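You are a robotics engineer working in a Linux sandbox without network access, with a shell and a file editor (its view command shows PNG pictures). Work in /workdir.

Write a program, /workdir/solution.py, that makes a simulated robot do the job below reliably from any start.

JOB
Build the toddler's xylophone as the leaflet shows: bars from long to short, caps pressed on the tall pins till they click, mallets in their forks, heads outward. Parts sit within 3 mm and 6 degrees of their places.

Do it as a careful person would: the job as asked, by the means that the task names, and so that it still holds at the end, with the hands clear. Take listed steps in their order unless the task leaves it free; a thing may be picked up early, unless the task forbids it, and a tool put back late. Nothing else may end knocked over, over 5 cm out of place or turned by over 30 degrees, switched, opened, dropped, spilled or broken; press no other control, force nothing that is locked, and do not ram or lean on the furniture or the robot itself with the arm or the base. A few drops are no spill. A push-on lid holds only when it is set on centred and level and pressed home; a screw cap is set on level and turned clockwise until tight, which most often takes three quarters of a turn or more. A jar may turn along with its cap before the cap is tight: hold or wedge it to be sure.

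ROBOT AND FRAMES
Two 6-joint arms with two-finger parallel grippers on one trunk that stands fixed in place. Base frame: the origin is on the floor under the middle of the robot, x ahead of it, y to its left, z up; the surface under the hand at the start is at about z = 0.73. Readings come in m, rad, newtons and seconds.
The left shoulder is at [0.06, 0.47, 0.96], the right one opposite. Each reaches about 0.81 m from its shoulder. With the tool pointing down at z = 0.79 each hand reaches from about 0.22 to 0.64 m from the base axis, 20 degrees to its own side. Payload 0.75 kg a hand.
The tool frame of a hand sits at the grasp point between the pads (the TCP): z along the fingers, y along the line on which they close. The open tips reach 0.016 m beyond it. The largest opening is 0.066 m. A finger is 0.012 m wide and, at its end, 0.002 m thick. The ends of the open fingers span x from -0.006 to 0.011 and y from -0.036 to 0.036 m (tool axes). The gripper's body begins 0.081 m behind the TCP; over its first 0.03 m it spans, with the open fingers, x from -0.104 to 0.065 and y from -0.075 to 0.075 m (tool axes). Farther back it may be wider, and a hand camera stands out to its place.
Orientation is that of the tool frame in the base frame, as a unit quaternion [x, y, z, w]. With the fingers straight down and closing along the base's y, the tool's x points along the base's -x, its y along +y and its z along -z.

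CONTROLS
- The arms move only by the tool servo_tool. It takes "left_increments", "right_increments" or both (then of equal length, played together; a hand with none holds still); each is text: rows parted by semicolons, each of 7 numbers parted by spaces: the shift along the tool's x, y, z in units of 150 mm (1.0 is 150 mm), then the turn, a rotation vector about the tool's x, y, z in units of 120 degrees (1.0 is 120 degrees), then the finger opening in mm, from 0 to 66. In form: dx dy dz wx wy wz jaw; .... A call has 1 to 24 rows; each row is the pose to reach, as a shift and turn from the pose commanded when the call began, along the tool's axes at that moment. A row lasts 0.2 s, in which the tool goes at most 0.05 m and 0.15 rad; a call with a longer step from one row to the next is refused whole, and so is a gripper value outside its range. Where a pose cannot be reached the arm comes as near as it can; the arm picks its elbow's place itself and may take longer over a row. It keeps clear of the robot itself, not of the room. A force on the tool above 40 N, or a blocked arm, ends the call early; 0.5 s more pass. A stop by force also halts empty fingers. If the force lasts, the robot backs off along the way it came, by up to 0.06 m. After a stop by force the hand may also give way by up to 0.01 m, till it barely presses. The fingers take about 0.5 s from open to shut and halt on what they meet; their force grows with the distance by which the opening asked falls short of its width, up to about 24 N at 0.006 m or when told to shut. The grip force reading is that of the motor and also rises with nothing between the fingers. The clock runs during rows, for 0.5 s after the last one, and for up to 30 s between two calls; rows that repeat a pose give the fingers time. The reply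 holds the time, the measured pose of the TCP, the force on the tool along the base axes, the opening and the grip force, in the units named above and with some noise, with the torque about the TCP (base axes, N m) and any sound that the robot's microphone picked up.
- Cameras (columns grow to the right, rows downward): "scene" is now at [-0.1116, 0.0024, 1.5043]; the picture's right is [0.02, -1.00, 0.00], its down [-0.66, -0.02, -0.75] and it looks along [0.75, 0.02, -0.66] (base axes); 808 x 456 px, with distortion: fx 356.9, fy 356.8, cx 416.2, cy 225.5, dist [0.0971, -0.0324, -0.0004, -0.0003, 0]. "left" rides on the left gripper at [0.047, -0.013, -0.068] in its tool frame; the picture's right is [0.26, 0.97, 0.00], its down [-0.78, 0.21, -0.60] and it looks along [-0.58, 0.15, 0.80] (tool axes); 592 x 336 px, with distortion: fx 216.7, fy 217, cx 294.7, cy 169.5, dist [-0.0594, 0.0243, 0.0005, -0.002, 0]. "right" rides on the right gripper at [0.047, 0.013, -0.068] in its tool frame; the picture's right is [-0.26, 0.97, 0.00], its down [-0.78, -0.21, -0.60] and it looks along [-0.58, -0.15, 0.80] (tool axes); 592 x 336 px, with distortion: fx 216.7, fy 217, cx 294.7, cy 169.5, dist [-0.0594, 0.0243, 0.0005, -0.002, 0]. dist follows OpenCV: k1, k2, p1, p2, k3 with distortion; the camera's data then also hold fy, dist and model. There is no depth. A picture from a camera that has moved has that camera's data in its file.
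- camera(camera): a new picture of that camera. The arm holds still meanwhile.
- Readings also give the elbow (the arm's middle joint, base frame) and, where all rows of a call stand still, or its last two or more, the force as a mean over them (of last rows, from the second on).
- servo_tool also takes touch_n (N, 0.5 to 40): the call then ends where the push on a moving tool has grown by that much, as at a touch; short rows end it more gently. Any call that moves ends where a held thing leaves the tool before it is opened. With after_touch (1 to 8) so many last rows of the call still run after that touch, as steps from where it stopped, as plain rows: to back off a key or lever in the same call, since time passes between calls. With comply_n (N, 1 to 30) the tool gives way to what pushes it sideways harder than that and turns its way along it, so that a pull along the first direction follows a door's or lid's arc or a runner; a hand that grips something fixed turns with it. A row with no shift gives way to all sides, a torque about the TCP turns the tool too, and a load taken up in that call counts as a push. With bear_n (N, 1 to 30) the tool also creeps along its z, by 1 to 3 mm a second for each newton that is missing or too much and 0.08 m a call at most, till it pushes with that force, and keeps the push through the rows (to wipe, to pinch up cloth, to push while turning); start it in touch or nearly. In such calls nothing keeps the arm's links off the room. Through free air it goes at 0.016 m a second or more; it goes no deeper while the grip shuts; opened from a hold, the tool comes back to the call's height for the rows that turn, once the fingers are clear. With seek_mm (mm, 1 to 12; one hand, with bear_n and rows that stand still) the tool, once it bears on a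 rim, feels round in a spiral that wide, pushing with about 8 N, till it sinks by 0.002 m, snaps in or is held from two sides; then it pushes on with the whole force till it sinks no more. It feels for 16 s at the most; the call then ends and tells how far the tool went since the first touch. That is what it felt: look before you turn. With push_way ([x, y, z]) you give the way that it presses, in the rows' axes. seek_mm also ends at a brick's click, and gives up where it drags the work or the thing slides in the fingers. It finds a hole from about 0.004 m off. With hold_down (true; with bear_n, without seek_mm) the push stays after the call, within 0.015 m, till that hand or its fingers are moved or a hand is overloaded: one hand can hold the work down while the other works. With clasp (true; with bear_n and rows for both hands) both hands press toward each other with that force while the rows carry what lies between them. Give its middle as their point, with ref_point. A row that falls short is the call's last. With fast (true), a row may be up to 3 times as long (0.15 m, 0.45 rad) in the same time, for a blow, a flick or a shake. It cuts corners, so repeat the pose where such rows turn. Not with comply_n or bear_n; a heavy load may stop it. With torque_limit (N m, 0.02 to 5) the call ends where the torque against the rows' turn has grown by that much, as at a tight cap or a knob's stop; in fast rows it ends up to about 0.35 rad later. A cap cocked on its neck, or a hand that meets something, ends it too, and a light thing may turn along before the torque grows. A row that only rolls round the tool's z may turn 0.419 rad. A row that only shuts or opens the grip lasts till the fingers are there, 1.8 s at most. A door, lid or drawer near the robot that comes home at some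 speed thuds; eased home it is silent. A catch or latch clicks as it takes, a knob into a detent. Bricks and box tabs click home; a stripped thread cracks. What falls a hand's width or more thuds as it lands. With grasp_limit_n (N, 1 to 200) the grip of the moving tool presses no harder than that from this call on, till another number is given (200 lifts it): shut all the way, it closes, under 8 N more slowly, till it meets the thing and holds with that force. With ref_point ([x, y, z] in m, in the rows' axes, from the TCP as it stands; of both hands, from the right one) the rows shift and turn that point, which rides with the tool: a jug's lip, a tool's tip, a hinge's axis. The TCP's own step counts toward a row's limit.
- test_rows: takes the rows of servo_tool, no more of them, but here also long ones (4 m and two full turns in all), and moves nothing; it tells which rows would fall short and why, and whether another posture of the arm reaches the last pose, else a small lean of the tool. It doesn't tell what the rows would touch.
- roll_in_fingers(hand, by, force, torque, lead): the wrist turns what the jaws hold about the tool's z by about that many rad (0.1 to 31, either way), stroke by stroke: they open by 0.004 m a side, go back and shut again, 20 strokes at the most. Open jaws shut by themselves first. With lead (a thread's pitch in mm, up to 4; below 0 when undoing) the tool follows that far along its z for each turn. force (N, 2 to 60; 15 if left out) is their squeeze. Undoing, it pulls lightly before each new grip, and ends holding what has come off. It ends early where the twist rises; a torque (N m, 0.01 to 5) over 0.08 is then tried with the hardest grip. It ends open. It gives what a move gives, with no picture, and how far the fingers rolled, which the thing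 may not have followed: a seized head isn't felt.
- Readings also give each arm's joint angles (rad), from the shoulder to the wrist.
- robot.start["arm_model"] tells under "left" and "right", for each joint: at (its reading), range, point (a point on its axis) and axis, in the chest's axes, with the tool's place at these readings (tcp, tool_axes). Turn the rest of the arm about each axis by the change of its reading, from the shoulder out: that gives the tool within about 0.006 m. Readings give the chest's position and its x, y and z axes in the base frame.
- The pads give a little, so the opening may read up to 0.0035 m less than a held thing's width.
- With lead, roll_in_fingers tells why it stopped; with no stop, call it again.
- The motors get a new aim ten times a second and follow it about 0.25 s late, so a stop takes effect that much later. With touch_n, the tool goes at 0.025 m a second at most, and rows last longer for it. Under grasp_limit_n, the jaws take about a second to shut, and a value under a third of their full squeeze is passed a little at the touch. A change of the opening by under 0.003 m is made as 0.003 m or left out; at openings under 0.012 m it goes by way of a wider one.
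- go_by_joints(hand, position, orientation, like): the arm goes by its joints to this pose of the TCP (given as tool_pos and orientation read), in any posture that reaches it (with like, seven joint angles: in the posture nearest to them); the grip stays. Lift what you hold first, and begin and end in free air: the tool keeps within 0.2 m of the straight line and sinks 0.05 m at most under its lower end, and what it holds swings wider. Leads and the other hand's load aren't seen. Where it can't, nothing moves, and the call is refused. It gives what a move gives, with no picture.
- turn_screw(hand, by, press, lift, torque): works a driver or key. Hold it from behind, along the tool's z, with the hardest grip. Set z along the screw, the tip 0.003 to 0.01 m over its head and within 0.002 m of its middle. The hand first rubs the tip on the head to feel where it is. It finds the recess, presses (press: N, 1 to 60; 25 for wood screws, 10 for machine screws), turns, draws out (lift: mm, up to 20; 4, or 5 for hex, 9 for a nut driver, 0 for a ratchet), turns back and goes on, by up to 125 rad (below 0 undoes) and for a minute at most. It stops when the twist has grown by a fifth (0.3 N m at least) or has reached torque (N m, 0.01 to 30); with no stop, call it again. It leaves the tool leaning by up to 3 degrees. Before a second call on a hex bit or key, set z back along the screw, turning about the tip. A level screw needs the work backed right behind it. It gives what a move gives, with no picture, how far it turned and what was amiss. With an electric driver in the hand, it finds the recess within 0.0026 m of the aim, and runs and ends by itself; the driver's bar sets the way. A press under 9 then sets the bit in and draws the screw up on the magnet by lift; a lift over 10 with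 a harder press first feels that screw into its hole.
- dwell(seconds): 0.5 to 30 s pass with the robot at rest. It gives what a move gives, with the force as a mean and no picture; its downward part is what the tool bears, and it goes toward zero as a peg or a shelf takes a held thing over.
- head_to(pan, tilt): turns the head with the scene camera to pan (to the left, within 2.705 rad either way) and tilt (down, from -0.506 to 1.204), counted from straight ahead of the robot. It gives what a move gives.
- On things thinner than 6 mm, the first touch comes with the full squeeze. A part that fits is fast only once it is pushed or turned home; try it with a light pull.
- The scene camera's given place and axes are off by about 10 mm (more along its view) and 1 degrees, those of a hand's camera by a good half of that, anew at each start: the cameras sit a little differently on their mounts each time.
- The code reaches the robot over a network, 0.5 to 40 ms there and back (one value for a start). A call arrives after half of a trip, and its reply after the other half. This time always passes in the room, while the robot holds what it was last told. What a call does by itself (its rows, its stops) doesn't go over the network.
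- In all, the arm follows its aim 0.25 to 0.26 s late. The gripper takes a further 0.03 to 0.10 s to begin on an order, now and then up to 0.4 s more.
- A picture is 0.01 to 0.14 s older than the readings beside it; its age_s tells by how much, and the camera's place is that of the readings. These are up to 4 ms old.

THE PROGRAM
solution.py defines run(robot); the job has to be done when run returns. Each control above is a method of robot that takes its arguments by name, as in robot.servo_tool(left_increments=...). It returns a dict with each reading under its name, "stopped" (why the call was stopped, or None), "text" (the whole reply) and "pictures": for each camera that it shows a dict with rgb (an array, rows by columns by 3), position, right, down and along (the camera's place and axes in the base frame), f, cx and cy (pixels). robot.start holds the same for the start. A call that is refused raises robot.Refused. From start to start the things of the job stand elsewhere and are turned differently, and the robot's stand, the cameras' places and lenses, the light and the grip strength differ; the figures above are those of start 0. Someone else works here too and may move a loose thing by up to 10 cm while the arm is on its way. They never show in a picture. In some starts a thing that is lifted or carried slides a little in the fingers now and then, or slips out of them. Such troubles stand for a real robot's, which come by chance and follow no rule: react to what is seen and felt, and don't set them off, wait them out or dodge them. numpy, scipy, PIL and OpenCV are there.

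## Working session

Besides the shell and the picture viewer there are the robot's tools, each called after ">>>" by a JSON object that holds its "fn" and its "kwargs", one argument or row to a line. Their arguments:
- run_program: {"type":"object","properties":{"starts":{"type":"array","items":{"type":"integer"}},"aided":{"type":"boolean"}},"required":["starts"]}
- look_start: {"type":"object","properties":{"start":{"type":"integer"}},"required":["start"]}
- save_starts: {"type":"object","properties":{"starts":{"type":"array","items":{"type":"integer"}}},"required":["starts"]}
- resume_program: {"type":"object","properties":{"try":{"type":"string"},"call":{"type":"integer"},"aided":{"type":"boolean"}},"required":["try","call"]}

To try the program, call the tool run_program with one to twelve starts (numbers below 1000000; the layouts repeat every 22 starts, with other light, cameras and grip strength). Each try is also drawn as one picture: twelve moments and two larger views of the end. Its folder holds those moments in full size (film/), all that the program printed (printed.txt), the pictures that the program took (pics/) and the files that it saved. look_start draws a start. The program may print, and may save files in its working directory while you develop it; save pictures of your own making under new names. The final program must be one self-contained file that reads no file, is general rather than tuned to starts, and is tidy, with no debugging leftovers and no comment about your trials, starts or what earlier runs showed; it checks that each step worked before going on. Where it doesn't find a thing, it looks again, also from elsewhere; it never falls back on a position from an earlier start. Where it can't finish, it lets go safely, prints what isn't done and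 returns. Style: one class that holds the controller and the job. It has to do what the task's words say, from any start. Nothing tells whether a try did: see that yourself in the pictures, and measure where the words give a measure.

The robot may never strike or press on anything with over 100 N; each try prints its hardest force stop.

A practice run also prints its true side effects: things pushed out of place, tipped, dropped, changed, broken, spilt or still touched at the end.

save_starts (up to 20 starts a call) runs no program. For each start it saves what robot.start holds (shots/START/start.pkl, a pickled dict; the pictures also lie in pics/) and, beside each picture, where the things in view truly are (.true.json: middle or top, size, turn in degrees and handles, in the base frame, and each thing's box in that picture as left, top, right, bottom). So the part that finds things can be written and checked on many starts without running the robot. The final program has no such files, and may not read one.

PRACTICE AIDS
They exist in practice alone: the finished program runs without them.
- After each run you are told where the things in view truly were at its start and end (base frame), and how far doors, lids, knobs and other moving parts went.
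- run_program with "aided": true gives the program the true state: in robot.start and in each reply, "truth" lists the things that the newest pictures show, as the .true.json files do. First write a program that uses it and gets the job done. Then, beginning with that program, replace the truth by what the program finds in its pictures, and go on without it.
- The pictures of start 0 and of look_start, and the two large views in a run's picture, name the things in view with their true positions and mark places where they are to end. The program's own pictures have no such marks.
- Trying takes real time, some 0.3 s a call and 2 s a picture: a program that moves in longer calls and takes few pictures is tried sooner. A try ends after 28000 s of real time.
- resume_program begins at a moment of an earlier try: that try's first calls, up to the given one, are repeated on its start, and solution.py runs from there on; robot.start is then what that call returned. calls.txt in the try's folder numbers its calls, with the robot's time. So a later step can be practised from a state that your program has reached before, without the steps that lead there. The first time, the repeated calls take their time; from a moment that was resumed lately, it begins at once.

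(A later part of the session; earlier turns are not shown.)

```bash
cd /workdir; cat src/e_survey.py src/f_plan.py
```

```text
    # ------------------------------------------------------------ surveying

    def calibrate(self):
        """Measures the cameras' mounts and colours, the arms' offsets and the frame. Returns the views taken."""
        views = []
        self.park("right")
        for hand in HANDS:
            own = [self.look_from(hand, lookout(hand, spot)) for spot in FRAME_LOOKOUTS + SIDE_LOOKOUTS]
            self.find_mount(own[:3])
            views += own
        first_doubt = self.doubt.copy()
        for hand in HANDS:
            own, sighted = [view for view in views if view.hand == hand], []
            for view in own:
                self.cover_fingers(view)
                if self.sight_frame(view, search=not sighted, least=0.75):
                    sighted.append(view)
            if not sighted:
                raise Setback(f"the {hand} camera doesn't find the frame")
            plate = apply(self.frame(), grid(np.arange(-50, -25, 5) * MM, np.arange(-170, 171, 10) * MM, [PLATE_TOP]))
            colours = [colour_at(view, plate) for view in sighted]
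            gain = np.float32(WOOD / np.median([colour for colour in colours if colour is not None], 0))
            self.balance[hand] = self.balance[hand] * gain
            for view in own:
                view.image *= gain
        self.doubt = first_doubt
        for view in views + views[:2]:
            self.sight_frame(view, least=0.7)
        return views

    def find_frame(self, hand):
        """Looks for the frame from above, and from elsewhere if need be. Returns the view that shows it."""
        self.make_room(hand)
        for spot in FRAME_LOOKOUTS[:1] + ((0, 20, 0.42, 0.05, 0.22), (-20, 40, 0.55, 0.2, 0.22)):
            view = self.look_from(hand, lookout(hand, spot))
            if self.sight_frame(view, search=True, least=0.65):
                return view
        raise Setback("the frame can't be found")

    def map_mat(self, spots, colours):
        dark = colours.any(-1) & (colours[..., 2] > 0.75 * colours[..., 0]) & (colours[..., 0] < 0.6 * WOOD[0])
        labels, _ = ndimage.label(ndimage.binary_closing(dark, iterations=8))
        largest = labels == np.argmax(np.bincount(labels.ravel())[1:]) + 1
        self.mat = box_round(spots[ndimage.binary_opening(dark & largest, np.ones((8, 8)))], TABLE, 0)
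        self.mat.half[:2] += MAT_BORDER
        self.furniture = [TRUNK_PLATE, leaflet_box(self.mat)]

    def map_clutter(self, spots, colours):
        """Puts boxes round what else lies on the table beside the mat and before it."""
        on_mat, saturation = apply(inv(self.mat.T), spots), colouring(colours)[2]
        bare = colours.any(-1) & ((abs(on_mat[..., 1]) > self.mat.half[1]) | (on_mat[..., 0] < -self.mat.half[0]))
        for b in self.part_boxes():
            bare &= (abs(apply(inv(b.T), spots)) > b.half + 0.012)[..., :2].any(-1)
        odd = bare & (abs(saturation - np.median(saturation[bare])) > 0.17)
        labels, count = ndimage.label(ndimage.binary_opening(ndimage.binary_closing(odd, iterations=2), np.ones((10, 10))))
        for label in range(1, count + 1):
            low = box_round(spots[labels == label], TABLE, 0.03)
            self.furniture += [low, box(low.T, np.maximum(low.half + [-0.02, -0.02, 0.04], 0.01))]

    def missing(self):
        return [part for part in self.parts if self.where(part) is None and part.in_hand is None]

    def blockers(self, but=None):
        return moved(self.frame(), frame_boxes()) + self.part_boxes(but) + moved(shift(z=-2 * MM), [self.mat])

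    def taken(self, part, T, eye):
        """Tells whether what is seen at T from the eye is another part, which is known."""
        spots = np.array([self.where(other)[:3, 3] for other in self.parts
                          if other is not part and other.name == part.name and self.where(other) is not None]).reshape(-1, 3)
        return bool((length(np.cross(spots - eye, unit(T[:3, 3] - eye))) < 11 * MM).any())

    def ways_to_lie(self, part, T, eye):
        """The poses in which a loose part may rest that is seen about at T from the eye."""
        spot = T[:3, 3]
        inside = self.mat.half[:2] - abs(apply(inv(self.mat.T), spot)[:2])
        side = inside.argmin()
        outward = self.mat.T[:3, side] * np.sign(apply(inv(self.mat.T), spot)[side])
        level = flat(0, 0, 0, heading(T)) @ part.rests[0]
        lying = list(part.rests[[0, *range(1, 25, 2)]]) if part.kind == "cap" else [level]
        if part.kind == "mallet":
            lying.append(flat(0, 0, FORK_SEAT, heading(T)))
        ways = [shift(z=floor) @ way for way in lying for floor in {self.floor(spot + k * 12 * MM * outward) for k in (-1, 1)}]
        extent = abs(outward @ level[:3, :3]) @ part.boxes[0].half
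        if part.kind == "bar" and -extent < inside[side] < 8 * MM:
            over = max(-inside[side], 0)
            tipping = about(np.cross(EZ, outward), np.arcsin(-TABLE / (over + extent)))
            ways.append(pose(tipping, np.zeros(3)) @ shift(*over * outward) @ level)

        def sighted(way):
            return pose(way[:3, :3], eye + (spot - eye) * (way[2, 3] - eye[2]) / (spot[2] - eye[2]))

        ways = [sighted(way) for way in ways]
        for bar in self.parts if part.kind == "cap" else ():
            if bar.kind == "bar" and self.where(bar) is not None:
                on_top = [sighted(shift(z=self.where(bar)[2, 3] + BAR_THICKNESS / 2) @ way) for way in lying]
                ways += [way for way in on_top if (abs((inv(self.where(bar)) @ way)[:3, 3]) < bar.boxes[0].half + 3 * MM)[:2].all()]
        return ways

    def tumbled(self, view, part, T):
        """Poses for a part that is seen about at T, and may have fallen any way and onto anything."""
        eye, level, boxes = view.T[:3, 3], about(EZ, heading(T)), self.floor_boxes() + self.obstacles(part)
        height, pitch = grid(np.arange(-4, 70, 3.5) * MM, np.arange(-27, 28, 4.5) * DEG).T
        spots = eye + np.outer((height - eye[2]) / (T[2, 3] - eye[2]), T[:3, 3] - eye)
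        _, beside, above = (eye - T[:3, 3]) @ level
        axes = level @ about(EZ, np.arcsin(np.clip(-np.tan(pitch) * beside / above, -1, 1))) @ about(EY, pitch)
        steps = np.linspace(-1, 1, 7) * (7.5 if part.kind == "bar" else 4) * MM
        moves = grid(1.5 * steps, steps, (-3 * DEG, 0, 3 * DEG))
        for way in part.tumbles:
            poses = pose(axes @ way, spots)
            poses = poses[abs(clearances(corners_of(part.boxes), poses, boxes, 5 * MM) + MM) < 3.5 * MM][:, None]
            around = pose(about(EZ, moves[:, 2]) @ poses[..., :3, :3], poses[..., :3, 3] + moves * [1, 1, 0] @ level.T)
            if around.size:
                yield best_placements([view], part.outline, around.reshape(-1, 4, 4), blur=1.3)[0]

    def measure(self, view, part, guess, boxes, reaches=(3, 2, 1.5, 1.5), fallen=False):
        """Fits a loose part that is seen about at the guess. Returns None unless its shape and colour agree."""
        eye = view.T[:3, 3]
        solid = moved(self.frame(), plate_boxes() + rail_boxes()
                      + [b for place in self.places if place.done for b in moved(place.part.seat, place.part.boxes)])

        def gap(fit, boxes):
            return clearances(corners_of(part.boxes), fit.T[None], boxes)[0]

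        def fitted(T, tilt=None):
            rise = 1.2 if part.kind == "cap" and not tilt else 2.5
            tilt = tilt or (0.3 if part.kind == "cap" or abs(T[2, 2]) > 0.9998 else 2.5)
            fit = fit_outline([view], part.outline, T, spread_in(T, (8, 8, rise), (tilt, tilt, 10)), reaches, boxes=boxes)
            fit.merit, fit.eye = fit.share * min(1, fit.count / 40) ** 0.5 - 0.008 * fit.strain, eye
            if gap(fit, solid) < -8 * MM:
                fit.merit = 0
            return fit

        if self.taken(part, guess, eye):
            return None
        fit = first = fitted(guess)
        if fallen or (first.share > 0.35 and (first.merit < 0.96 or part.kind == "bar")):
            fit = max([first] + [fitted(T) for T in self.ways_to_lie(part, first.T, eye)],
                      key=lambda fit: fit.merit + 0.02 * (fit is first))
        if fallen and fit.merit < 0.85:
            others = [other for other in (fitted(T, 6) for T in self.tumbled(view, part, guess))
                      if other.merit > max(0.72, fit.merit + 0.1) and abs(gap(other, self.floor_boxes() + self.obstacles(part))) < 7 * MM]
            fit = max(others, key=lambda fit: fit.merit * fit.count, default=fit)
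        if fit.merit < 0.55 or fit.count < (18 if part.kind == "cap" else 30):
            return None
        if self.taken(part, fit.T, eye) or not looks_like(view, part, fit.T):
            return None
        if part.kind == "cap":
            other = fitted(fit.T @ UPSIDE_DOWN)
            if cap_upset(view, fit.T) or (hole_shown(view, fit.T) is None and other.merit > fit.merit + 0.02):
                fit = other
            nearest = min(self.ways_to_lie(part, fit.T, eye), key=lambda T: length((abs(T[2, 2]) - abs(fit.T[2, 2]), T[2, 3] - fit.T[2, 3])))
            if abs(nearest[2, 3] - fit.T[2, 3]) < 3.5 * MM:
                fit.T[:3, 3] = nearest[:3, 3]
        fit.quality = fit.merit ** 3 * fit.count / (0.3 + length(fit.T[:3, 3] - eye))
        return fit

    def find_parts(self, views, fallen=False):
        """Looks in the views for the parts that are missing."""
        def vacant(part, T, eye):
            others = [other for other in self.parts if self.where(other) is not None and {part.kind, other.kind} != {"cap", "bar"}]
            return (0.1 < T[0, 3] < 0.85 and abs(T[1, 3]) < 0.66 and not shadowed(T[None, :3, 3], eye, [leaflet_box(self.mat)])[0]
                    and all(length((self.where(other) - T)[:3, 3]) > 0.01 for other in others))

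        for name in dict.fromkeys(part.name for part in self.missing()):
            wanted = [part for part in self.missing() if part.name == name]
            boxes = self.blockers()
            fits = [self.measure(view, wanted[0], T, boxes, fallen=fallen)
                    for view in views for T in guesses_for(view, wanted[0], self.floor) if vacant(wanted[0], T, view.T[:3, 3])]
            for fit in sorted(filter(None, fits), key=lambda fit: -fit.quality):
                plain = fit.share > 0.72 or not self.on_frame(fit.T[:3, 3])
                if wanted and plain and vacant(wanted[-1], fit.T, fit.eye) and not self.taken(wanted[-1], fit.T, fit.eye):
                    self.note("found", wanted[-1], fit)
                    wanted.pop().T = fit.T

    def overlook(self, spot, shifted, height=0.17):
        """A hand and a pose from which its camera sees a spot from above."""
        hand = "left" if spot[1] > 0 else "right"
        azimuth, tilt, back = grid(np.arange(-90, 91, 15) * DEG, np.arange(25, 56, 5) * DEG, (0.03, 0.07, 0.11)).T
        ways = leaning(azimuth, tilt)
        poses = pose(ways, np.r_[spot[:2], height] - back[:, None] * unit(ways[:, :, 2] * [1, 1, 0]))
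        room = np.minimum(leeway(self.joints_for(hand, poses)), 0.1)
        room -= clearances(body_pieces(hand), poses, self.furniture) < 0.02
        return hand, poses[np.argmax(room - 0.02 * abs(azimuth - shifted) - 0.05 * abs(tilt - 35 * DEG) - 0.2 * back)]

    def search(self, found, near=None, all_over=True):
        """Looks for missing parts, round a spot and then all over, till `found` says that it will do."""
        spots = [] if near is None else [near[:2] + step for step in ((0, 0), (-0.07, 0.06), (0.03, -0.08), (-0.09, -0.06), (0.04, 0.09))]
        for side in (1, -1) if all_over else ():
            spots += list(grid((0.38, 0.62), side * np.array([0.08, 0.27, 0.46])) + np.random.uniform(-0.04, 0.04, 2))
        if spots and not found():
            self.find_parts([self.find_frame("left" if spots[0][1] > 0 else "right")], fallen=True)
        for spot in spots:
            if found():
                break
            hand, T = self.overlook(spot, np.random.uniform(-0.8, 0.8))
            self.make_room(hand)
            self.jaw[hand] = 66 * MM
            view = self.look_from(hand, T)
            self.sight_frame(view, least=0.7)
            self.find_parts([view], fallen=True)

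    def survey(self):
        views = self.calibrate()
        xs, ys = np.arange(0.26, 0.86, 4 * MM), np.arange(-0.76, 0.76, 4 * MM)
        spots = grid(xs, ys, [0]).reshape(len(xs), len(ys), 3)
        colours = top_view(views, spots)
        self.map_mat(spots, colours)
        self.find_parts(views)
        self.map_clutter(spots, colours)
        self.search(lambda: not self.missing())
        for part in self.parts:
            if part.kind == "mallet" and part.T is not None and part.T[2, 3] > FORK_SEAT - 4 * MM:
                for y in FORK_Y:
                    self.furniture += moved(flat(*part.T[:2, 3], 0, heading(part.T) + np.pi / 2), fork_boxes(0, HEAD_Y - y, 0))

    # ------------------------------------------------------------ planning

    def pose_costs(self, hand, tools):
        """What these poses of the tool cost: more as joints come near their ends, and where things went wrong before."""
        tilt = np.arcsin(np.minimum(length(tools[:, :2, 2]), 1))
        costs = 2 * lack(leeway(self.joints_for(hand, tools)), 0.25) + 0.5 * (tools[:, 2, 0] < 0) + (tilt / DEG - 30) ** 2 / 2000
        for T in self.mishaps:
            apart = (length((tools - T)[:, :2, 3]) / 0.04) ** 2 + ((tools - T)[:, :3, :3] ** 2).sum((1, 2)) / 0.2
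            costs += np.exp(-apart)
        return costs

    def hold_costs(self, hand, part, T, tools, boxes):
        """What these poses of the tool cost for holding the part at T: more as the hand comes near the boxes, if any."""
        costs = self.pose_costs(hand, tools)
        if boxes:
            widths = width_in(part, inv(T) @ tools)
            for width in np.unique(widths):
                chosen = np.isfinite(costs) & (widths == width)
                costs[chosen] += 2 * lack(clearances(finger_pieces(width + JAW_SPARE), tools[chosen], boxes, 4 * MM) - MM, 3 * MM)
            chosen = np.isfinite(costs)
            costs[chosen] += 2 * lack(clearances(body_pieces(hand), tools[chosen], boxes, 15 * MM), 15 * MM)
        return costs

    def holds(self, hand, part, T, grips, final=False, boxes=None):
        """For each grip, the least cost of holding the part at T, and the tool's pose for it."""
        turned = T @ part.symmetries
        upward = np.einsum("si,gij->sgj", turned[:, 2, :3], grips[:, :3, :3])
        usable = (upward[..., 2] < -0.5) & (abs(upward[..., 1]) < {"bar": 0.45, "cap": 0.15, "mallet": 1}[part.kind])
        if final and part.kind != "mallet":
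            usable &= (upward[..., 0] > 0.25) & (abs(apply(grips, [PAD])[:, 0, 0]) < BAR_BALANCE)
        costs, (symmetry, grip) = np.full(usable.shape, np.inf), np.nonzero(usable)
        if usable.any():
            costs[usable] = self.hold_costs(hand, part, T, turned[symmetry] @ grips[grip], boxes)
        return costs.min(0), turned[costs.argmin(0)] @ grips

    def takes(self, hand, part, T):
        """For each grip, the least cost of taking the part that lies at T, and the tool's pose for it.

        A bar that lies across at the end of the arm's reach is taken askew: the closing fingers turn it.
        """
        boxes = self.surroundings(part)
        costs, tools = self.holds(hand, part, T, part.grips, boxes=boxes)
        if part.kind == "bar" and T[2, 2] > 0.9 and (costs + part.costs).min() > 2:
            for symmetry, skew in product(part.symmetries, np.arange(-42, 43, 6) * DEG):
                turned = askew(T @ symmetry @ part.grips, skew)
                more = self.hold_costs(hand, part, T, turned, boxes) + 1.5 + (skew / (15 * DEG)) ** 2
                more[width_in(part, part.grips) < BAR_WIDTH] = np.inf
                chosen = np.isfinite(more)
                ends = shift(z=3 * MM) @ turned[chosen] @ inv(part.grips[chosen])
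                more[chosen] += 3 * (clearances(corners_of(part.boxes), ends, boxes + [self.mat], MM) < 0)
                tools, costs = np.where((more < costs)[:, None, None], turned, tools), np.minimum(more, costs)
        return costs + part.costs, tools

    def resting_poses(self, part):
        """Where and how the part can be put down for a while: level, and well clear of other things."""
        spots = grid((0.28, 0.31, 0.34, 0.42, 0.5), (0, 0.06, -0.06, 0.12, -0.12, 0.26, -0.26, 0.34, -0.34))
        poses = np.concatenate([shift(*spot, self.floor(spot)) @ part.rests for spot in spots])
        pieces = corners_of(part.boxes)
        poses = poses[clearances(pieces, poses, self.obstacles(part), 0.03) > 0.025]
        on_mat = abs(apply(inv(self.mat.T) @ poses, pieces.reshape(-1, 3))[..., :2]) - self.mat.half[:2]
        return poses[(on_mat < -0.012).all((1, 2)) | (on_mat > 0.015).all(1).any(1)]

    def route(self, part, place, starts, reluctance=0):
        """The cheapest way to the place from these holds, straight or by a rest on the table.

        The starts give grips and their costs for each hand; the reluctance adds to the cost of going straight.
        The result has the hand, the grip's number, the part's pose at the end of this leg, and whether
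        that is its place. It is None if there is no way.
        """
        boxes, goal = self.surroundings(part), self.frame() @ place.seat
        at_first = boxes if part.in_hand is None else self.surroundings(part, 8 * MM)

        def legs(T, final, boxes, extra=0):
            for hand, (grips, costs) in starts.items():
                which = cheapest_few(costs, len(costs) if final else 200)
                if len(which):
                    more, tools = self.holds(hand, part, T, grips[which], final, boxes)
                    best = (costs[which] + more).argmin()
                    yield SimpleNamespace(cost=costs[which[best]] + more[best] + extra, hand=hand, grip=which[best],
                                          T=tools[best] @ inv(grips[which[best]]), final=final)

        def onward(T, boxes):
            chosen = [(hand, cheapest_few(costs, 200), costs) for hand, costs in ends.items()]
            return 1 + min((self.holds(hand, part, T, part.grips[which], boxes=boxes)[0] + costs[which]).min(initial=20)
                           for hand, which, costs in chosen)

        least = min(costs.min() for _, costs in starts.values())
        routes = list(legs(goal, True, at_first, reluctance))
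        if routes and min(route.cost for route in routes) > least + 2:
            ends = {hand: self.holds(hand, part, goal, part.grips, True, boxes)[0] + part.costs for hand in HANDS}
            rests = self.resting_poses(part)
            rough = np.array([min(route.cost for route in legs(T, False, None, onward(T, None))) for T in rests])
            for k in cheapest_few(rough, 40):
                if rough[k] > min(route.cost for route in routes) - 0.7:
                    break
                routes += legs(rests[k], False, at_first, onward(rests[k], boxes))
        return min((route for route in routes if np.isfinite(route.cost)), key=lambda route: route.cost, default=None)

    def any_rest(self, hand):
        """A pose in which the held part meets a free spot of the table, however it sits in the fingers."""
        part, boxes = self.held[hand], self.obstacles()
        spots = np.unique(self.resting_poses(part)[:, :2, 3].round(2), axis=0)
        ways = pose(leaning(*grid(np.arange(-90, 91, 30) * DEG, np.arange(0, 51, 10) * DEG).T), np.zeros(3))
        own = corners_of(moved(part.in_hand, part.boxes))
        pieces = np.concatenate([own, finger_pieces(part.width)])
        ways[:, :3, 3] = -np.c_[(ways @ part.in_hand)[:, :2, 3], apply(ways, pieces.reshape(-1, 3))[..., 2].min(1)]
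        tools = np.array([shift(*spot, self.floor(spot)) @ way for spot in spots for way in ways]).reshape(-1, 4, 4)
        costs = (self.pose_costs(hand, tools) + 100 * apply(tools, own.reshape(-1, 3))[..., 2].max(1)
                 + 2 * lack(clearances(np.concatenate([pieces, body_pieces(hand)]), tools, boxes), 0.04))
        if not np.isfinite(costs).any():
            raise Setback("there is no free spot on the table")
        return tools[costs.argmin()] @ part.in_hand

    def pushes(self, part):
        """The ways to move a loose part with the shut fingertips: the spot that they touch, their way, and their run-ups.

        They can push at a long side or a round end or, without a run-up, drag a bar by a hole, which doesn't turn it.
        """
        corners = corners_of(moved(part.T, part.boxes))[-1]
        body = box_round(corners, 0, 2 * corners[:, 2].max() - 16 * MM)
        all_round = about(EZ, heading(self.mat.T) + np.arange(0, 360, 30) * DEG)[:, :, 0]
        sides = [] if part.kind == "cap" else [body.half[:2].argmin()] if part.kind == "bar" and part.T[2, 2] < 0.7 else (0, 1)
        for axis, side, far in product(sides, (1, -1), (0.02, 0.035, 0.05)):
            inward, across = -side * body.T[:3, axis], body.half[1 - axis] * body.T[:3, 1 - axis]
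            for share in (0, 0.45, -0.45, 0.85, -0.85) if length(across) > 0.02 else (0,):
                yield body.T[:3, 3] - body.half[axis] * inward + share * across, far * inward, (0.01, 0.016, 0.026)
        if part.kind != "bar":
            radius = HEAD_RADIUS if part.kind == "mallet" else CAP_RADIUS
            for inward, far in product(all_round, (0.02, 0.035)):
                yield part.T[:3, 3] + (radius - 5 * MM) * EZ - radius * inward, far * inward, (0.005, 0.01, 0.016, 0.026)
        if part.kind == "bar" and part.T[2, 2] > 0.98:
            for hole, way, far in product(apply(part.T, -part.marks), all_round, (0.03, 0.06, 0.11, 0.2)):
                yield hole, far * way, (0,)

    def pushed_to(self, part, spot, way, turning, boxes):
        """Where a push leaves a loose part. None if it would meet one of the boxes or leave the table."""
        pieces, bottom = corners_of(part.boxes), np.sort(corners_of(moved(part.T, part.boxes))[0, :, 2])[3]
        path = pushed(part.T, spot, way, 0.8 * part.boxes[-1].half[0] if turning else np.inf)
        path = np.array([flat(*T[:2, 3], bottom, heading(T)) for T in path]) @ part.rests[0]
        x, y = path[-1, :2, 3]
        if not (0.22 < x < 0.8 and abs(y) < 0.62) or clearances(pieces, path, boxes, MM).min() < -3 * MM:
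            return None
        fall = pose(np.eye(3), np.outer(np.linspace(0, min(self.floor((x, y)) - bottom, 0), 12), EZ)) @ path[-1]
        gaps = clearances(pieces, fall, boxes, MM)
        return fall[np.cumprod(gaps > min(gaps[0], 0) - MM).sum() - 1]

    def push_costs(self, hand, tools, way, boxes):
        """What these first poses of the tool cost for a push along the way."""
        fingers, costs = finger_pieces(0), np.zeros(len(tools))
        for share in (0, 1, 0.5):
            chosen = np.isfinite(costs)
            if chosen.any():
                there = shift(*share * way) @ tools[chosen]
                costs[chosen] += (self.pose_costs(hand, there) / 2 + lack(clearances(fingers, there, boxes, 4 * MM), 3 * MM)
                                  + lack(clearances(body_pieces(hand), there, boxes, 15 * MM), 15 * MM))
        return costs

    def prospect(self, part, T):
        """The cost of taking a part if it lay at T. Where that is high, what counts is how much nearer it has come."""
        now, then = (min(length((there[:3, 3] - shoulder)[:2]) for shoulder in SHOULDER.values()) for there in (part.T, T))
        return min([self.takes(hand, part, T)[0].min() for hand in HANDS] + [max(4, AWKWARD + 100 * (then - now))])

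    def best_push(self, part):
        """The push after which a part is best taken: cost, hand, the tool's first pose, its way and the part's last pose."""
        boxes, own, options = self.surroundings(part, 3 * MM), moved(part.T, part.boxes), []
        ways = leaning(*grid(np.arange(-90, 91, 15) * DEG, np.arange(5, 56, 10) * DEG).T)
        farthest = 0.036 if self.on_frame(part.T[:3, 3]) else np.inf
        for spot, way, run_ups in self.pushes(part):
            end = self.pushed_to(part, spot, way, any(run_ups), boxes) if length(way) < farthest else None
            if end is None:
                continue
            found = []
            for hand, run_up in product(HANDS, run_ups):
                start, whole = spot - run_up * unit(way), way + run_up * unit(way)
                tools = pose(ways, np.r_[start[:2], max(self.floor(start), start[2])]) @ shift(*-TIP)
                costs = self.push_costs(hand, tools, whole, boxes) + 4 * length(whole)
                if run_up:
                    costs += 2 * lack(clearances(finger_pieces(0), tools, own) - 2 * MM, 3 * MM)
                found.append((costs.min(), hand, tools[costs.argmin()], whole, end))
            cost, *push = min(found, key=lambda option: option[0])
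            if np.isfinite(cost):
                options.append((cost + self.prospect(part, end), *push))
        return min(options, key=lambda option: option[0], default=None)
```

```bash
cd /workdir; cat src/g_job.py
```

```text
    # ------------------------------------------------------------ taking and putting

    def make_room(self, hand):
        self.park(HANDS[1 - HANDS.index(hand)])

    def check_on(self, hand, part, slack):
        """Measures a part afresh that should be in the hand's sight. It may have been moved or be gone."""
        view, before = self.look(hand), self.where(part)
        moves = grid(np.linspace(-slack, slack, 15), np.linspace(-slack, slack, 15), (-3 * MM, 0, 3 * MM), (0, -3 * DEG, 3 * DEG))
        around = pose(about(EZ, moves[:, 3]) @ before[:3, :3], before[:3, 3] + moves[:, :3])
        guess = best_placements([view], part.outline, around, blur=2)[0]
        guess[2, 3] = before[2, 3]
        fit = self.measure(view, part, guess, self.blockers(part), (6, 4, 3, 2, 1.5, 1.5))
        self.note("check", view, part, fit, before)
        part.seat, part.T = None, fit and fit.T
        if not fit:
            self.last_seen = before[:3, 3]
            self.find_parts([view], fallen=True)
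        change = fit and to_twist(inv(before) @ fit.T)
        if not fit or length(change[:3]) > slack + 4 * MM or length(change[3:]) > 12 * DEG:
            raise Setback(f"the {part.name} isn't as it was")

    def peer_at(self, hand, part):
        """Takes a last look at a part right under the fingers. If their shadow dims its edges, its pose stays as it was."""
        view = self.look(hand)
        fit = fit_outline([view], part.outline, part.T, spread_in(part.T, (2, 2, 0.8), (0.7, 0.7, 2)), (4, 3, 2, 1.5, 1.5),
                          boxes=self.blockers(part))
        self.note("check", view, part, fit, part.T)
        if fit.share > 0.78 and fit.strain < 16:
            part.T = fit.T
        elif fit.share < 0.5 or part.kind != "cap":
            self.check_on(hand, part, 4 * MM)

    def study(self, part):
        """Measures a loose part from right above it."""
        hand, T = self.overlook(part.T[:3, 3], np.random.uniform(-0.8, 0.8), 0.1)
        self.make_room(hand)
        self.jaw[hand] = 66 * MM
        self.travel(hand, T)
        self.check_on(hand, part, 15 * MM)

    def way_from(self, part, place):
        """The route of a loose part, with the grip in which it is taken."""
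        lowest = sorted(corners_of(moved(part.T, part.boxes))[0], key=lambda corner: corner[2])[:4]
        part.T = shift(z=max(0, min(self.floor(corner) - corner[2] for corner in lowest))) @ part.T
        takes = {hand: self.takes(hand, part, part.T) for hand in HANDS}
        route = self.route(part, place, {hand: (part.grips, takes[hand][0]) for hand in HANDS})
        return route, route and inv(part.T) @ takes[route.hand][1][route.grip]

    def shove(self, part, hand, tool, way, end):
        """Pushes a loose part with the shut fingertips, from that pose of the tool along the way."""
        grip = inv(part.T) @ tool
        self.note("shove", part, hand, tool, way, end)
        self.make_room(hand)
        self.jaw[hand] = 0
        self.travel(hand, shift(z=0.035) @ tool @ shift(z=-0.02))
        self.check_on(hand, part, 12 * MM)
        start = pose(tool[:3, :3], apply(part.T @ grip, TIP)) @ shift(*-TIP)
        hover = corners_of(moved(part.T, part.boxes))[..., 2].max() - apply(start, TIP)[2] + 8 * MM
        self.travel(hand, shift(z=hover + 8 * MM) @ start)
        self.land(hand, shift(z=hover) @ start, (TIP,), 1.5 * MM)
        part.T, part.shoves, self.last_seen = None, part.shoves + 1, end[:3, 3]
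        self.mishaps.append(start)
        self.lower_to(hand, apply(start, TIP)[2] - 4 * MM, TIP)
        self.slide(hand, way + 6 * MM * unit(way), 4 * MM)
        self.rise(hand, 0.035)

    def pick(self, part, place):
        """Grips a loose part in a way that suits the place it is bound for. One that lies awkwardly is pushed first."""
        route, grip = self.way_from(part, place)
        if not route or route.cost > AWKWARD:
            self.study(part)
            route, grip = self.way_from(part, place)
        if not route or route.cost > AWKWARD + 3 * part.shoves:
            push = self.best_push(part)
            if push and (not route or push[0] < route.cost):
                return self.shove(part, *push[1:])
        if not route:
            part.snags, self.last_seen = part.snags + 1, part.T[:3, 3]
            raise Setback(f"no hand can take the {part.name} there")
        T, hand, squared = part.T, route.hand, part.grips[route.grip]
        self.note("route", part, route, T @ grip)
        self.make_room(hand)
        self.jaw[hand] = min(width_in(part, grip) + JAW_SPARE, 66 * MM)
        self.travel(hand, shift(z=0.035) @ T @ grip @ shift(z=-0.03))
        self.check_on(hand, part, 12 * MM)
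        hover = corners_of(moved(part.T, part.boxes))[..., 2].max() - apply(part.T @ grip, PAD)[2] + 10 * MM
        self.travel(hand, shift(z=hover + 8 * MM) @ part.T @ grip)
        for _ in range(3):
            self.land(hand, shift(z=hover) @ part.T @ grip, tolerance=1.2 * MM)
            self.peer_at(hand, part)
            if length((apply(self.tool(hand), PAD) - apply(part.T @ grip, PAD))[:2]) < 1.8 * MM:
                break
        short = self.lower_to(hand, apply(part.T @ grip, PAD)[2], step=2.5 * MM)
        if short > 3.5 * MM:
            raise Setback(f"the fingers don't get down round the {part.name}")
        self.set_jaw(hand, 0)
        off = (apply(inv(part.T @ grip) @ self.tool(hand), PAD) - PAD) * [1, 0, 1]
        part.in_hand = part.gripped = shift(*-off) @ inv(squared)
        self.held[hand], part.T = part, None
        part.width, part.widest, part.failures = width_in(part, squared), width_in(part, grip), 0
        self.note("gripped", hand, part, short, off)
        self.check_grip(hand)
        self.rise(hand, 0.03)

    def check_grip(self, hand):
        """Makes sure by the opening that the part is between the fingers."""
        part = self.held[hand]
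        if not part.width - 5 * MM < self.reading[hand + "_grip_width"] < part.widest + 3 * MM:
            self.last_seen = apply(self.tool(hand), PAD)
            self.let_go(hand)
            raise Setback(f"the {part.name} isn't in the grip")

    def let_go(self, hand):
        """Opens the fingers and lifts the hand off. Returns where the part was."""
        part = self.held[hand]
        T, self.held[hand], part.in_hand = self.tool(hand) @ part.in_hand, None, None
        self.set_jaw(hand, max(part.width, self.reading[hand + "_grip_width"]) + JAW_SPARE)
        self.rise(hand, 0.035)
        return T

    def fit_in_hand(self, view, part):
        """Fits a held part in a view whose pose is given in the tool's axes."""
        def fitted(start, reaches=(2, 1.5, 1.5, 1.5)):
            pitch = 1.5 if part.kind == "mallet" else 4
            return fit_outline([view], part.outline, start, spread_in(start, (3, 1.5, 3), (1.5, pitch, 1.5)), reaches)

        def agreement(fit):
            return fit.count * fit.share

        if part.kind == "cap":
            # A cap seen end on shows little of its depth and lean, so these are kept near what they were at the grip.
            covariance = spread_in(SIGHT @ part.gripped[:3, :3], (2, 0.7, 1.2), (0.7, 1.4, 1))
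            starts = pose(np.eye(3), grid((0, -1, 1, -2, 2), (0, -0.7, 0.7), [0]) @ SIGHT * MM) @ part.gripped
            return max((fit_outline([view], part.outline, part.gripped, covariance, (1.5, 1.5, 1.5), start) for start in starts),
                       key=lambda fit: fit.share - 0.008 * fit.strain)
        fit = fitted(part.in_hand)
        if fit.share < 0.85:
            fit = max(fit, fitted(part.in_hand, (5, 4, 3, 2, 1.5, 1.5)), key=agreement)
        if fit.share < 0.85:
            slips = grid(np.arange(-14, 15, 2) * MM, [0], np.arange(-14, 15, 2) * MM, np.arange(-30, 31, 3) * DEG)
            around = pose(about(EY, slips[:, 3]), PAD + slips[:, :3]) @ shift(*-PAD) @ part.in_hand
            slipped = fitted(best_placements([view], part.outline, around, blur=1.5)[0], (3, 2, 1.5, 1.5))
            if slipped.share > max(0.65, fit.share + 0.1):
                fit = max(fit, slipped, key=agreement)
        return fit

    def inspect(self, hand, over_frame=True):
        """Measures how the part sits in the fingers, and where the hand is over the frame."""
        self.check_grip(hand)
        part, view = self.held[hand], self.look(hand)
        own = SimpleNamespace(**{**vars(view), "T": self.camera_mount(hand)})
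        fit = self.fit_in_hand(own, part)
        self.note("held", own, part, fit)
        if fit.share < 0.5 or fit.count < 15:
            if over_frame:
                raise Setback(f"the {part.name} can't be made out in the fingers")
            return
        before, part.in_hand = part.in_hand, fit.T
        if part.kind == "cap" and cap_upset(own, fit.T):
            part.gripped, part.in_hand = part.gripped @ UPSIDE_DOWN, fit.T @ UPSIDE_DOWN
        if length(to_twist(inv(before) @ part.in_hand)[3:]) > 10 * DEG:
            raise Setback(f"the {part.name} sits otherwise in the fingers than it did")
        self.doubt[self.FRAME_STATE, self.FRAME_STATE] += np.diag([0.3 * MM, 0.3 * MM, 0.05 * DEG]) ** 2
        if over_frame and not self.sight_frame(view):
            self.rise(hand, 0.035)
            self.find_frame(hand)
            raise Setback("the frame isn't where it was")

    def misfit(self, hand, seat):
        """How far the held part's marks are from where the seat has them, and by what angle it leans."""
        part = self.held[hand]
        T, goal = self.tool(hand) @ part.in_hand, self.frame() @ seat
        axis = 0 if part.kind == "mallet" else 2
        return apply(T, part.marks) - apply(goal, part.marks), np.arccos(min(1, T[:3, axis] @ goal[:3, axis]))

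    def line_up(self, hand, seat, hover, tolerance):
        """Brings the held part to that height right above its seat."""
        part = self.held[hand]

        def goal():
            return shift(z=hover) @ self.frame() @ seat @ inv(part.in_hand)

        self.travel(hand, shift(z=0.014) @ goal())
        self.inspect(hand)
        for attempt in range(5):
            if leeway(self.joints_for(hand, goal())) < -0.03:
                raise Setback(f"the {part.name} doesn't reach its place in this grip")
            self.land(hand, goal(), apply(part.in_hand, part.marks), 0.7 * tolerance)
            self.inspect(hand)
            miss, lean = self.misfit(hand, seat)
            self.note("lined", miss, lean)
            if length(miss[:, :2]).max() < tolerance * (1 + 0.15 * attempt) and lean < 4 * DEG:
                return
        raise Setback(f"the {part.name} can't be lined up")

    def put_aside(self, hand, T):
        """Sets the held part down on the table."""
        part = self.held[hand]
        self.travel(hand, shift(z=0.025) @ T @ inv(part.in_hand))
        if part.failures < PATIENCE:
            self.inspect(hand, over_frame=False)
        self.land(hand, shift(z=8 * MM) @ T @ inv(part.in_hand))
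        if self.lower_to(hand, T[2, 3] - MM, part.in_hand[:3, 3]) > 12 * MM:
            raise Setback(f"the {part.name} doesn't get down to the table")
        there = self.let_go(hand)
        part.T = pose(T[:3, :3], np.r_[there[:2, 3], T[2, 3]])

    def put_bar(self, hand, place, seat):
        part = self.held[hand]
        self.line_up(hand, seat, TALL_PIN - RAIL_TOP + 4 * MM, 0.7 * MM)
        middle = part.in_hand[:3, 3]
        self.lower_to(hand, seat[2, 3] + 11 * MM, middle)
        self.inspect(hand)
        miss, lean = self.misfit(hand, seat)
        self.note("lined", miss, lean)
        if length(miss[:, :2]).max() > 2.2 * MM or miss[:, 2].max() > SHORT_PIN - RAIL_TOP - 1.5 * MM:
            raise Setback(f"the {part.name} doesn't go over its pins")
        self.lower_to(hand, seat[2, 3], part.in_hand[:3, 3], 2.5 * MM)

    def put_cap(self, hand, place, seat):
        part, on_tip = self.held[hand], TALL_PIN + CAP_HEIGHT / 2
        for _ in range(4):
            self.line_up(hand, seat, on_tip + 2 * MM - CAP_SEAT, 0.6 * MM)
            middle = part.in_hand[:3, 3]
            self.slide(hand, EZ * (on_tip - 5.5 * MM - apply(self.tool(hand), middle)[2]))
            miss = self.misfit(hand, seat)[0][0]
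            self.note("entered", miss * 1000)
            if miss[2] < on_tip - 2.5 * MM - CAP_SEAT and length(miss[:2]) < 1.6 * MM:
                self.lower_to(hand, CAP_SEAT + 2 * MM, middle)
                return self.press(hand, place, (12, 18, 24, 30))
        raise Setback("the cap doesn't find its pin")

    def put_mallet(self, hand, place, seat):
        """The forks don't guide a mallet along its handle, so it is set in anew if it has drifted that way."""
        aim = seat
        for attempt in range(3):
            if attempt:
                self.rise(hand, 0.025)
            self.line_up(hand, aim, 18 * MM, 1.0 * MM)
            self.lower_to(hand, seat[2, 3] + 1.5 * MM, self.held[hand].in_hand[:3, 3])
            self.inspect(hand)
            miss, lean = self.misfit(hand, seat)
            self.note("lined", miss, lean)
            drift = miss.mean(0) @ self.frame()[:3, 1]
            if abs(drift) < (1.3 + 0.3 * attempt) * MM:
                break
            aim = shift(y=-0.7 * drift) @ aim

    def deliver(self, hand, place, aside=False):
        """Takes the held part to its place or, if this grip won't do for that, to a rest on the table."""
        part = self.held[hand]
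        reluctance = 50 * (aside or part.failures >= PATIENCE)
        route = self.route(part, place, {hand: (inv(part.in_hand)[None], np.zeros(1))}, reluctance)
        if route:
            self.note("route", part, route, route.T @ inv(part.in_hand))
        if not route or (route.final and (aside or part.failures > PATIENCE)):
            return self.put_aside(hand, self.any_rest(hand))
        if not route.final:
            return self.put_aside(hand, route.T)
        seat = inv(self.frame()) @ route.T
        {"bar": self.put_bar, "cap": self.put_cap, "mallet": self.put_mallet}[part.kind](hand, place, seat)
        part.seat, place.part = seat, part
        self.let_go(hand)
        view = self.look(hand)
        self.sight_frame(view)
        self.verify(view, place)

    def press_home(self, place):
        """Presses a cap that sits on its pin with the shut fingertips."""
        part, best = place.part, {}
        for hand in HANDS:
            costs, tools = self.holds(hand, part, self.where(part), part.grips, True, self.surroundings(part))
            best[hand] = costs.min(), tools[costs.argmin()][:3, :3]
        hand = min(HANDS, key=lambda hand: best[hand][0])

        def over(height):
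            return pose(best[hand][1], self.where(part)[:3, 3] + (CAP_HEIGHT / 2 + height) * EZ) @ shift(*-TIP)

        self.make_room(hand)
        self.jaw[hand] = 0
        self.travel(hand, over(0.025))
        for tolerance in (np.inf, 0.8 * MM):
            if not self.sight_frame(self.look(hand)):
                self.find_frame(hand)
                raise Setback("the frame isn't where it was")
            self.land(hand, over(8 * MM), (TIP,), tolerance)
        self.lower_to(hand, apply(over(MM), TIP)[2], TIP)
        self.press(hand, place, (18, 26, 32, 37))
        self.rise(hand, 0.035)

    def verify(self, view, place):
        """Looks if a part sits in its place. Returns its pose as the view shows it, or None."""
        part, T = place.part, self.where(place.part)
        fit = fit_outline([view], part.outline, T, spread_in(T, (2, 2, 1), (0.7, 0.7, 2)), (5, 3, 2, 1.5, 1.5), boxes=self.blockers(part))
        marks = apply(inv(self.frame()) @ fit.T, part.marks)
        misses = min((abs(ends - apply(place.seat, part.marks)) for ends in (marks, marks[::-1])), key=np.max)
        self.note("verify", view, part, fit, misses)
        seated = fit.share > 0.6 and length(misses[:, :2]).max() < 2.5 * MM and misses[:, 2].max() < 3.5 * MM
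        place.done = place.clicked if part.kind == "cap" else seated
        if seated and part.kind == "bar" and length(view.T[:3, 3] - T[:3, 3]) < 0.16:
            part.seat = inv(self.frame()) @ flat(*fit.T[:2, 3], BAR_SEAT, heading(fit.T))
        return fit.T if fit.share > 0.6 else None
```

```bash
cd /workdir; cat src/h_run.py; cat dev/dev.py dev/x9.py dev/x11.py
```

```text
    # ------------------------------------------------------------ the job

    def loose_for(self, place):
        return [part for part in self.parts if part.kind == place.kind and part.index in (None, place.index) and part.seat is None]

    def part_for(self, place):
        """The part to go on with. Like parts are dealt out to their places from left to right."""
        like = self.loose_for(place)
        self.search(lambda: any(part.T is not None for part in like))
        known = sorted((part for part in like if part.T is not None), key=lambda part: -part.T[1, 3])
        if not known:
            raise Setback(f"{place.name} can't be found")
        rank = sum(other.kind == place.kind and not other.part and other.seat[1, 3] > place.seat[1, 3] for other in self.places)
        place.meant = min(enumerate(known), key=lambda entry: (
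            entry[1].snags > 4, entry[1] is not place.meant, not self.on_frame(entry[1].T[:3, 3]), abs(entry[0] - rank)))[1]
        return place.meant

    def capped(self, bar):
        return any(place.kind == "cap" and place.index == bar.index and place.part for place in self.places)

    def buried(self, cap, place):
        """Tells whether a cap is gone from sight, or lies on the plate where the fingers don't get at it."""
        if cap.T is None or not self.on_frame(cap.T[:3, 3]) or cap.T[2, 3] > BAR_SEAT + 5 * MM:
            return cap.T is None
        route = self.way_from(cap, place)[0]
        return not route or route.cost > AWKWARD

    def take_off(self, part, place):
        """Takes a loose part off the frame and sets it on the table."""
        def step(hand):
            if hand:
                return self.deliver(hand, place, aside=True)
            self.search(lambda: part.T is not None, self.last_seen)
            if part.T is None:
                raise Setback(f"the {part.name} can't be found")
            self.pick(part, place)

        self.persist(place, step, lambda: part.T is not None and not self.on_frame(part.T[:3, 3]), 10)

    def dig_out(self, cap, place, spot):
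        """Lifts off uncapped bars, the nearest first, till a fallen cap can be taken out. Then puts them back."""
        bars = self.places[:len(BAR_NAMES)]
        while self.buried(cap, place):
            y, span = (spot[1], 1.0) if cap.T is None else (cap.T[1, 3], 0.07)
            gaps = [abs(self.where(bar.part)[1, 3] - y) if bar.done and not self.capped(bar) else np.inf for bar in bars]
            if min(gaps) > span:
                break
            bar = bars[np.argmin(gaps)]
            part, there = bar.part, self.where(bar.part)
            part.T, part.seat, bar.part, bar.done = there, None, None, False
            self.take_off(part, bar)
            self.search(lambda: cap.T is not None, there[:3, 3], all_over=False)
        if cap.T is not None and self.on_frame(cap.T[:3, 3]):
            self.take_off(cap, place)
        for bar in bars:
            if not bar.done:
                self.fill(bar)

    def track_down(self, place):
        """Finds the part that was last lost from sight, and digs it out if it is a cap among the bars."""
        like, spot, self.last_seen = self.loose_for(place), self.last_seen, None
        self.search(lambda: all(part.T is not None for part in like), spot)
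        for part in like:
            if part.kind == "cap" and part.snags <= 4 and self.buried(part, place):
                part.snags += 3
                self.dig_out(part, place, spot)

    def look_closer(self, place):
        """Verifies a place from right above it."""
        hand, T = self.overlook(self.where(place.part)[:3, 3], np.random.uniform(-0.8, 0.8), 0.12)
        self.make_room(hand)
        self.jaw[hand] = 66 * MM
        view = self.look_from(hand, T)
        if not self.sight_frame(view):
            view = self.find_frame(hand)
        return self.verify(view, place)

    def mend(self, place):
        """Takes a second look at a part that doesn't seem to be home, and presses it home or counts it as loose."""
        part, seen = place.part, self.look_closer(place)
        if place.done or (part.kind == "bar" and self.capped(place)):
            return
        if part.kind == "cap" and seen is not None and length((seen - self.where(part))[:2, 3]) < 2.5 * MM:
            return self.press_home(place)
        self.last_seen = self.where(part)[:3, 3]
        part.T, part.seat, place.part = seen, None, None

    def recover(self):
        """Gets the hands off what they may touch, and sees what they still hold."""
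        for hand in HANDS:
            self.mishaps.append(self.tool(hand))
            with suppress(Setback):
                if self.held[hand]:
                    self.held[hand].failures += 1
                    self.check_grip(hand)
                if self.tool(hand)[2, 3] < 0.08:
                    self.rise(hand, 0.03)

    def empty_hands(self):
        """Puts down what the hands hold."""
        for hand in HANDS:
            for _ in range(3):
                if self.held[hand]:
                    self.held[hand].failures = PATIENCE
                    try:
                        self.put_aside(hand, self.any_rest(hand))
                    except Setback:
                        self.recover()
            if self.held[hand]:
                with suppress(Setback):
                    self.let_go(hand)

    def persist(self, place, step, finished, most=30):
        """Takes steps till the work is finished. Each starts from what the last one left, and is told which hand is full."""
        self.mishaps = []
        for _ in range(most):
            try:
                step(next((hand for hand in HANDS if self.held[hand]), None))
            except (Setback, ValueError) as setback:
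                print(f"{place.name}: {setback}")
                self.recover()
            if finished():
                return
        self.empty_hands()

    def fill(self, place):
        def step(hand):
            if hand:
                self.deliver(hand, place)
            elif place.part:
                self.mend(place)
            elif self.last_seen is not None:
                self.track_down(place)
            else:
                self.pick(self.part_for(place), place)

        self.persist(place, step, lambda: place.done or not self.ready(place))

    def ready(self, place):
        return place.kind != "cap" or self.places[place.index].done

    def review(self):
        """Looks the xylophone over, each half with the nearer hand's camera, and closer at what seems amiss."""
        for hand in HANDS:
            self.jaw[hand] = 66 * MM
            view = self.find_frame(hand)
            done = [place for place in self.places if place.done and SIDE[hand] * place.seat[1, 3] > 0]
            for place in done:
                self.verify(view, place)
            for place in done:
                if not place.done:
                    self.look_closer(place)

    def build(self):
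        self.survey()
        due = []
        for kind in ("bar", "cap", "mallet"):
            due += [place for place in self.places if place.kind == kind]
            for _ in range(3):
                for place in due:
                    if not place.done and self.ready(place):
                        self.fill(place)
                with suppress(Setback):
                    self.review()
                if all(place.done for place in due):
                    break

    def run(self):
        try:
            self.build()
        except Setback as setback:
            print(f"Giving up: {setback}")
        finally:
            self.empty_hands()
            for hand in HANDS:
                with suppress(Setback):
                    self.park(hand)
        undone = [place.name for place in self.places if not place.done]
        print("Not done: " + ", ".join(undone) if undone else "The xylophone is built.")


def run(robot):
    XylophoneBuilder(robot).run()


import pickle, time, os, traceback, sys
_print=print
def print(*a,**k):
    if k or not os.path.exists("o.txt") or os.getcwd()=="/tmp": _print(*a,**k)
np.set_printoptions(linewidth=200,suppress=True,precision=1)
def show(T): x=to_twist(T); return np.r_[x[:3]*1000,np.degrees(x[3:])]
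def pose_text(T):
    z=T[:3,2]; return '%s az %.0f tilt %.0f xz %.2f'%(T[:3,3]*1000,np.degrees(np.arctan2(z[1],z[0])),np.degrees(np.arccos(-z[2])),T[2,0])
def draw(v,outs,k=2,boxes=()):
    im=cv2.resize(np.uint8(np.clip(v.image[:,:,::-1],0,255)),None,fx=k,fy=k,interpolation=cv2.INTER_CUBIC)
    c,_=cv2.findContours(cv2.resize(v.free,None,fx=k,fy=k,interpolation=0),cv2.RETR_LIST,cv2.CHAIN_APPROX_NONE); cv2.drawContours(im,c,-1,(255,0,255),1)
    for o,T in outs:
        r,p,n=traced(v,o,T,boxes)
        for u in p[in_sight(v,p)]: cv2.circle(im,tuple(np.int32(np.round(((u+.5)*k-.5)*16))),16,(0,255,0),-1,cv2.LINE_AA,4)
    return im
class Dev(XylophoneBuilder):
    def __init__(s,r):
        s.log=[]; s.out=open('o.txt','w'); s.n=0; s.t0=time.time(); os.makedirs('d',exist_ok=True); super().__init__(r)
    def say(s,*a): print(s.n,'%.0f'%s.reading['clock'],*a,file=s.out); s.out.flush()
    def call(s,c,**k):
        t=time.time(); r=super().call(c,**k); s.n+=1
        s.log.append((c,k,{a:b for a,b in r.items() if a!='pictures'},{h:s.command[h].copy() for h in HANDS},time.time()-t))
        if r.get('stopped') or 'out of reach' in r['text']: s.say('STOPPED',c,r['stopped'],[x for x in r['text'].split('\n') if 'reach' in x])
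        for key in r:
            if not(key.startswith(('left','right','chest','head')) or key.startswith('stop') or key in('text','clock','pictures','taken','truth')): s.say('KEY',key,r[key])
        return r
    def look(s,h):
        v=super().look(h); v.n=s.n; v.truth=getattr(s,'truth',None); return v
    def pic(s,tag,v,outs,boxes=()):
        cv2.imwrite('d/%03d_%s.jpg'%(v.n,tag),draw(v,outs,2,boxes))
    def note(s,what,*a):
        if what=='frame':
            v,f=a; s.say('  frame',v.n,'%.2f %d'%(f.share,f.count),s.state[30:]*[1e3,1e3,57.3],'corr',(apply(s.correction[v.hand],v.T[:3,3]-.1*EZ)-v.T[:3,3]+.1*EZ)*1000,'sd',np.sqrt(np.diag(f.covariance))[:3]*1000)
            if s.parts[0].seat is not None or any(s.held.values()): s.pic('frame',v,[(partial(frame_outline,[p.part for p in s.places if p.done]),s.frame())],s.blockers())
        elif what=='found': p,f=a; s.say('found',p.name,show(f.T),'%.2f %d'%(f.share,f.count))
        elif what=='route': p,r,T=a; s.say('route',p.name,r.hand,'final' if r.final else 'rest '+str(show(r.T)),'cost %.2f'%r.cost,pose_text(T),'lee %.2f'%leeway(s.joints_for(r.hand,T)))
        elif what=='check':
            v,p,f,b=a; s.say('  check',p.name,f and '%s d %s %.2f %d'%(show(f.T),(f.T-b)[:3,3]*1000,f.share,f.count)); s.pic('check',v,[(p.outline,f.T if f else b)])
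        elif what=='gripped': h,p,short,off=a; s.say('  gripped w %.1f short %.1f'%(s.reading[h+'_grip_width']*1000,short*1000),off*1000)
        elif what=='held': v,p,f=a; s.say('  held d',(f.T-p.in_hand)[:3,3]*1000,np.degrees(Rotation.from_matrix(f.T[:3,:3]@p.in_hand[:3,:3].T).as_rotvec()),'%.2f %d'%(f.share,f.count)); s.pic('held',v,[(p.outline,f.T)])
        elif what=='shove': p,h,T,w,e=a; s.say('SHOVE',p.name,h,show(p.T),pose_text(T),'way',w*1000,'end',show(e))
        elif what=='lined': s.say('  lined',(a[0]*1000).ravel(),'%.1f'%np.degrees(a[1]))
        elif what=='verify': v,p,f,m=a; s.say('  verify',p.name,(m*1000).ravel(),'%.2f %d'%(f.share,f.count)); s.pic('verify',v,[(p.outline,f.T)])
        else: s.say(what,*a)
    def snapshot(s,name):
        d={k:v for k,v in vars(s).items() if k not in('robot','out','log','reading','t0')}; K=('outline','grips','costs'); o=[[getattr(p,k) for k in K] for p in s.parts]
        for p in s.parts: p.outline=p.grips=p.costs=None
        os.makedirs('s',exist_ok=True); pickle.dump(d,open('s/%s_%d.pkl'%(name,s.n),'wb'))
        for p,f in zip(s.parts,o): p.outline,p.grips,p.costs=f
    def fill(s,place):
        s.snapshot('fill'); super().fill(place); s.say('DONE' if place.done else 'FAILED',place.name)
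        s.fails=getattr(s,'fails',0)+(not place.done)
        if s.fails>=getattr(s,'most',2): raise ZeroDivisionError
    def recover(s):
        s.say('SETBACK',sys.exc_info()[1] if isinstance(sys.exc_info()[1],Setback) else 'EXC '+traceback.format_exc()); super().recover(); s.snapshot('setback')
    def review(s): s.say('REVIEW'); super().review(); s.say('undone',[p.name for p in s.places if p.part and not p.done])
    def restore(s,path):
        d=pickle.load(open(path,'rb')); fresh=s.parts; vars(s).update(d)
        for p,f in zip(s.parts,fresh):
            for k,v in vars(f).items():
                if k in('tumbles','outline','grips','costs','symmetries','rests','marks','boxes') or not hasattr(p,k): setattr(p,k,v)
        for p,f in zip(s.places,new_places()):
            for k,v in vars(f).items():
                if k=='seat' or not hasattr(p,k): setattr(p,k,v)
    def save(s): pickle.dump(s.log,open('log.pkl','wb')); s.say('real %.0f s, in calls %.0f s'%(time.time()-s.t0,sum(l[4] for l in s.log)))
def run(robot):
    s=Dev(robot)
    try: s.run()
    except ZeroDivisionError: pass
    except Exception: s.say('EXC',traceback.format_exc()); _print('EXC')
    finally: s.save(); _print('undone',sum(not p.done for p in s.places))
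class Dropper(Dev):
    P=dict(bar=.3,cap=.2,mallet=.8); most=1; drop_hand=None; quota=0
    def fill(s,place):
        s.quota=int(np.random.random()<s.P[place.kind] and not getattr(place,'had',0)); place.had=1; super().fill(place)
    def dig_out(s,cap,place,spot): s.say('DIG',cap.T is not None and show(cap.T),spot*1000); super().dig_out(cap,place,spot); s.say('DUG',cap.T is not None and show(cap.T))
    def note(s,what,*a):
        if what=='gripped': a[1].fresh=True
        if what=='route': s.final=a[1].final
        super().note(what,*a)
    def travel(s,hand,goal):
        p=s.held[hand]
        if p and getattr(p,'fresh',0) and s.quota and (s.final or np.random.random()<.3):
            if not s.anchored[hand]: s.anchor(hand)
            s.drop_hand=hand; s.quota=0
        if p: p.fresh=False
        super().travel(hand,goal)
    def call(s,c,**k):
        h=s.drop_hand
        if not(h and c=='servo_tool'): return super().call(c,**k)
        s.drop_hand=None; rows=k[h+'_increments'].split('; '); p=s.held[h]; n=len(rows)
        j=np.random.randint(1,max(n-2,2))
        k[h+'_increments']='; '.join(rows[:j]+[r.rsplit(' ',1)[0]+' %.1f'%(p.width*1000+8) for r in rows[j:j+2]])
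        super().call(c,**k); s.command[h],s.anchored[h]=s.joints(h),False; s.set_jaw(h,0)
        raise Setback('DROP %s row %d of %d at %s'%(p.name,j,n,apply(inv(s.frame()),apply(s.tool(h),PAD))*1000))
def run(robot):
    np.random.seed(int(robot.start['pictures']['scene']['rgb'].sum())%2**31); s=Dropper(robot)
    try: s.run()
    except ZeroDivisionError: pass
    except Exception: s.say('EXC',traceback.format_exc()); _print('EXC')
    finally: s.save(); _print('undone',sum(not p.done for p in s.places))
```

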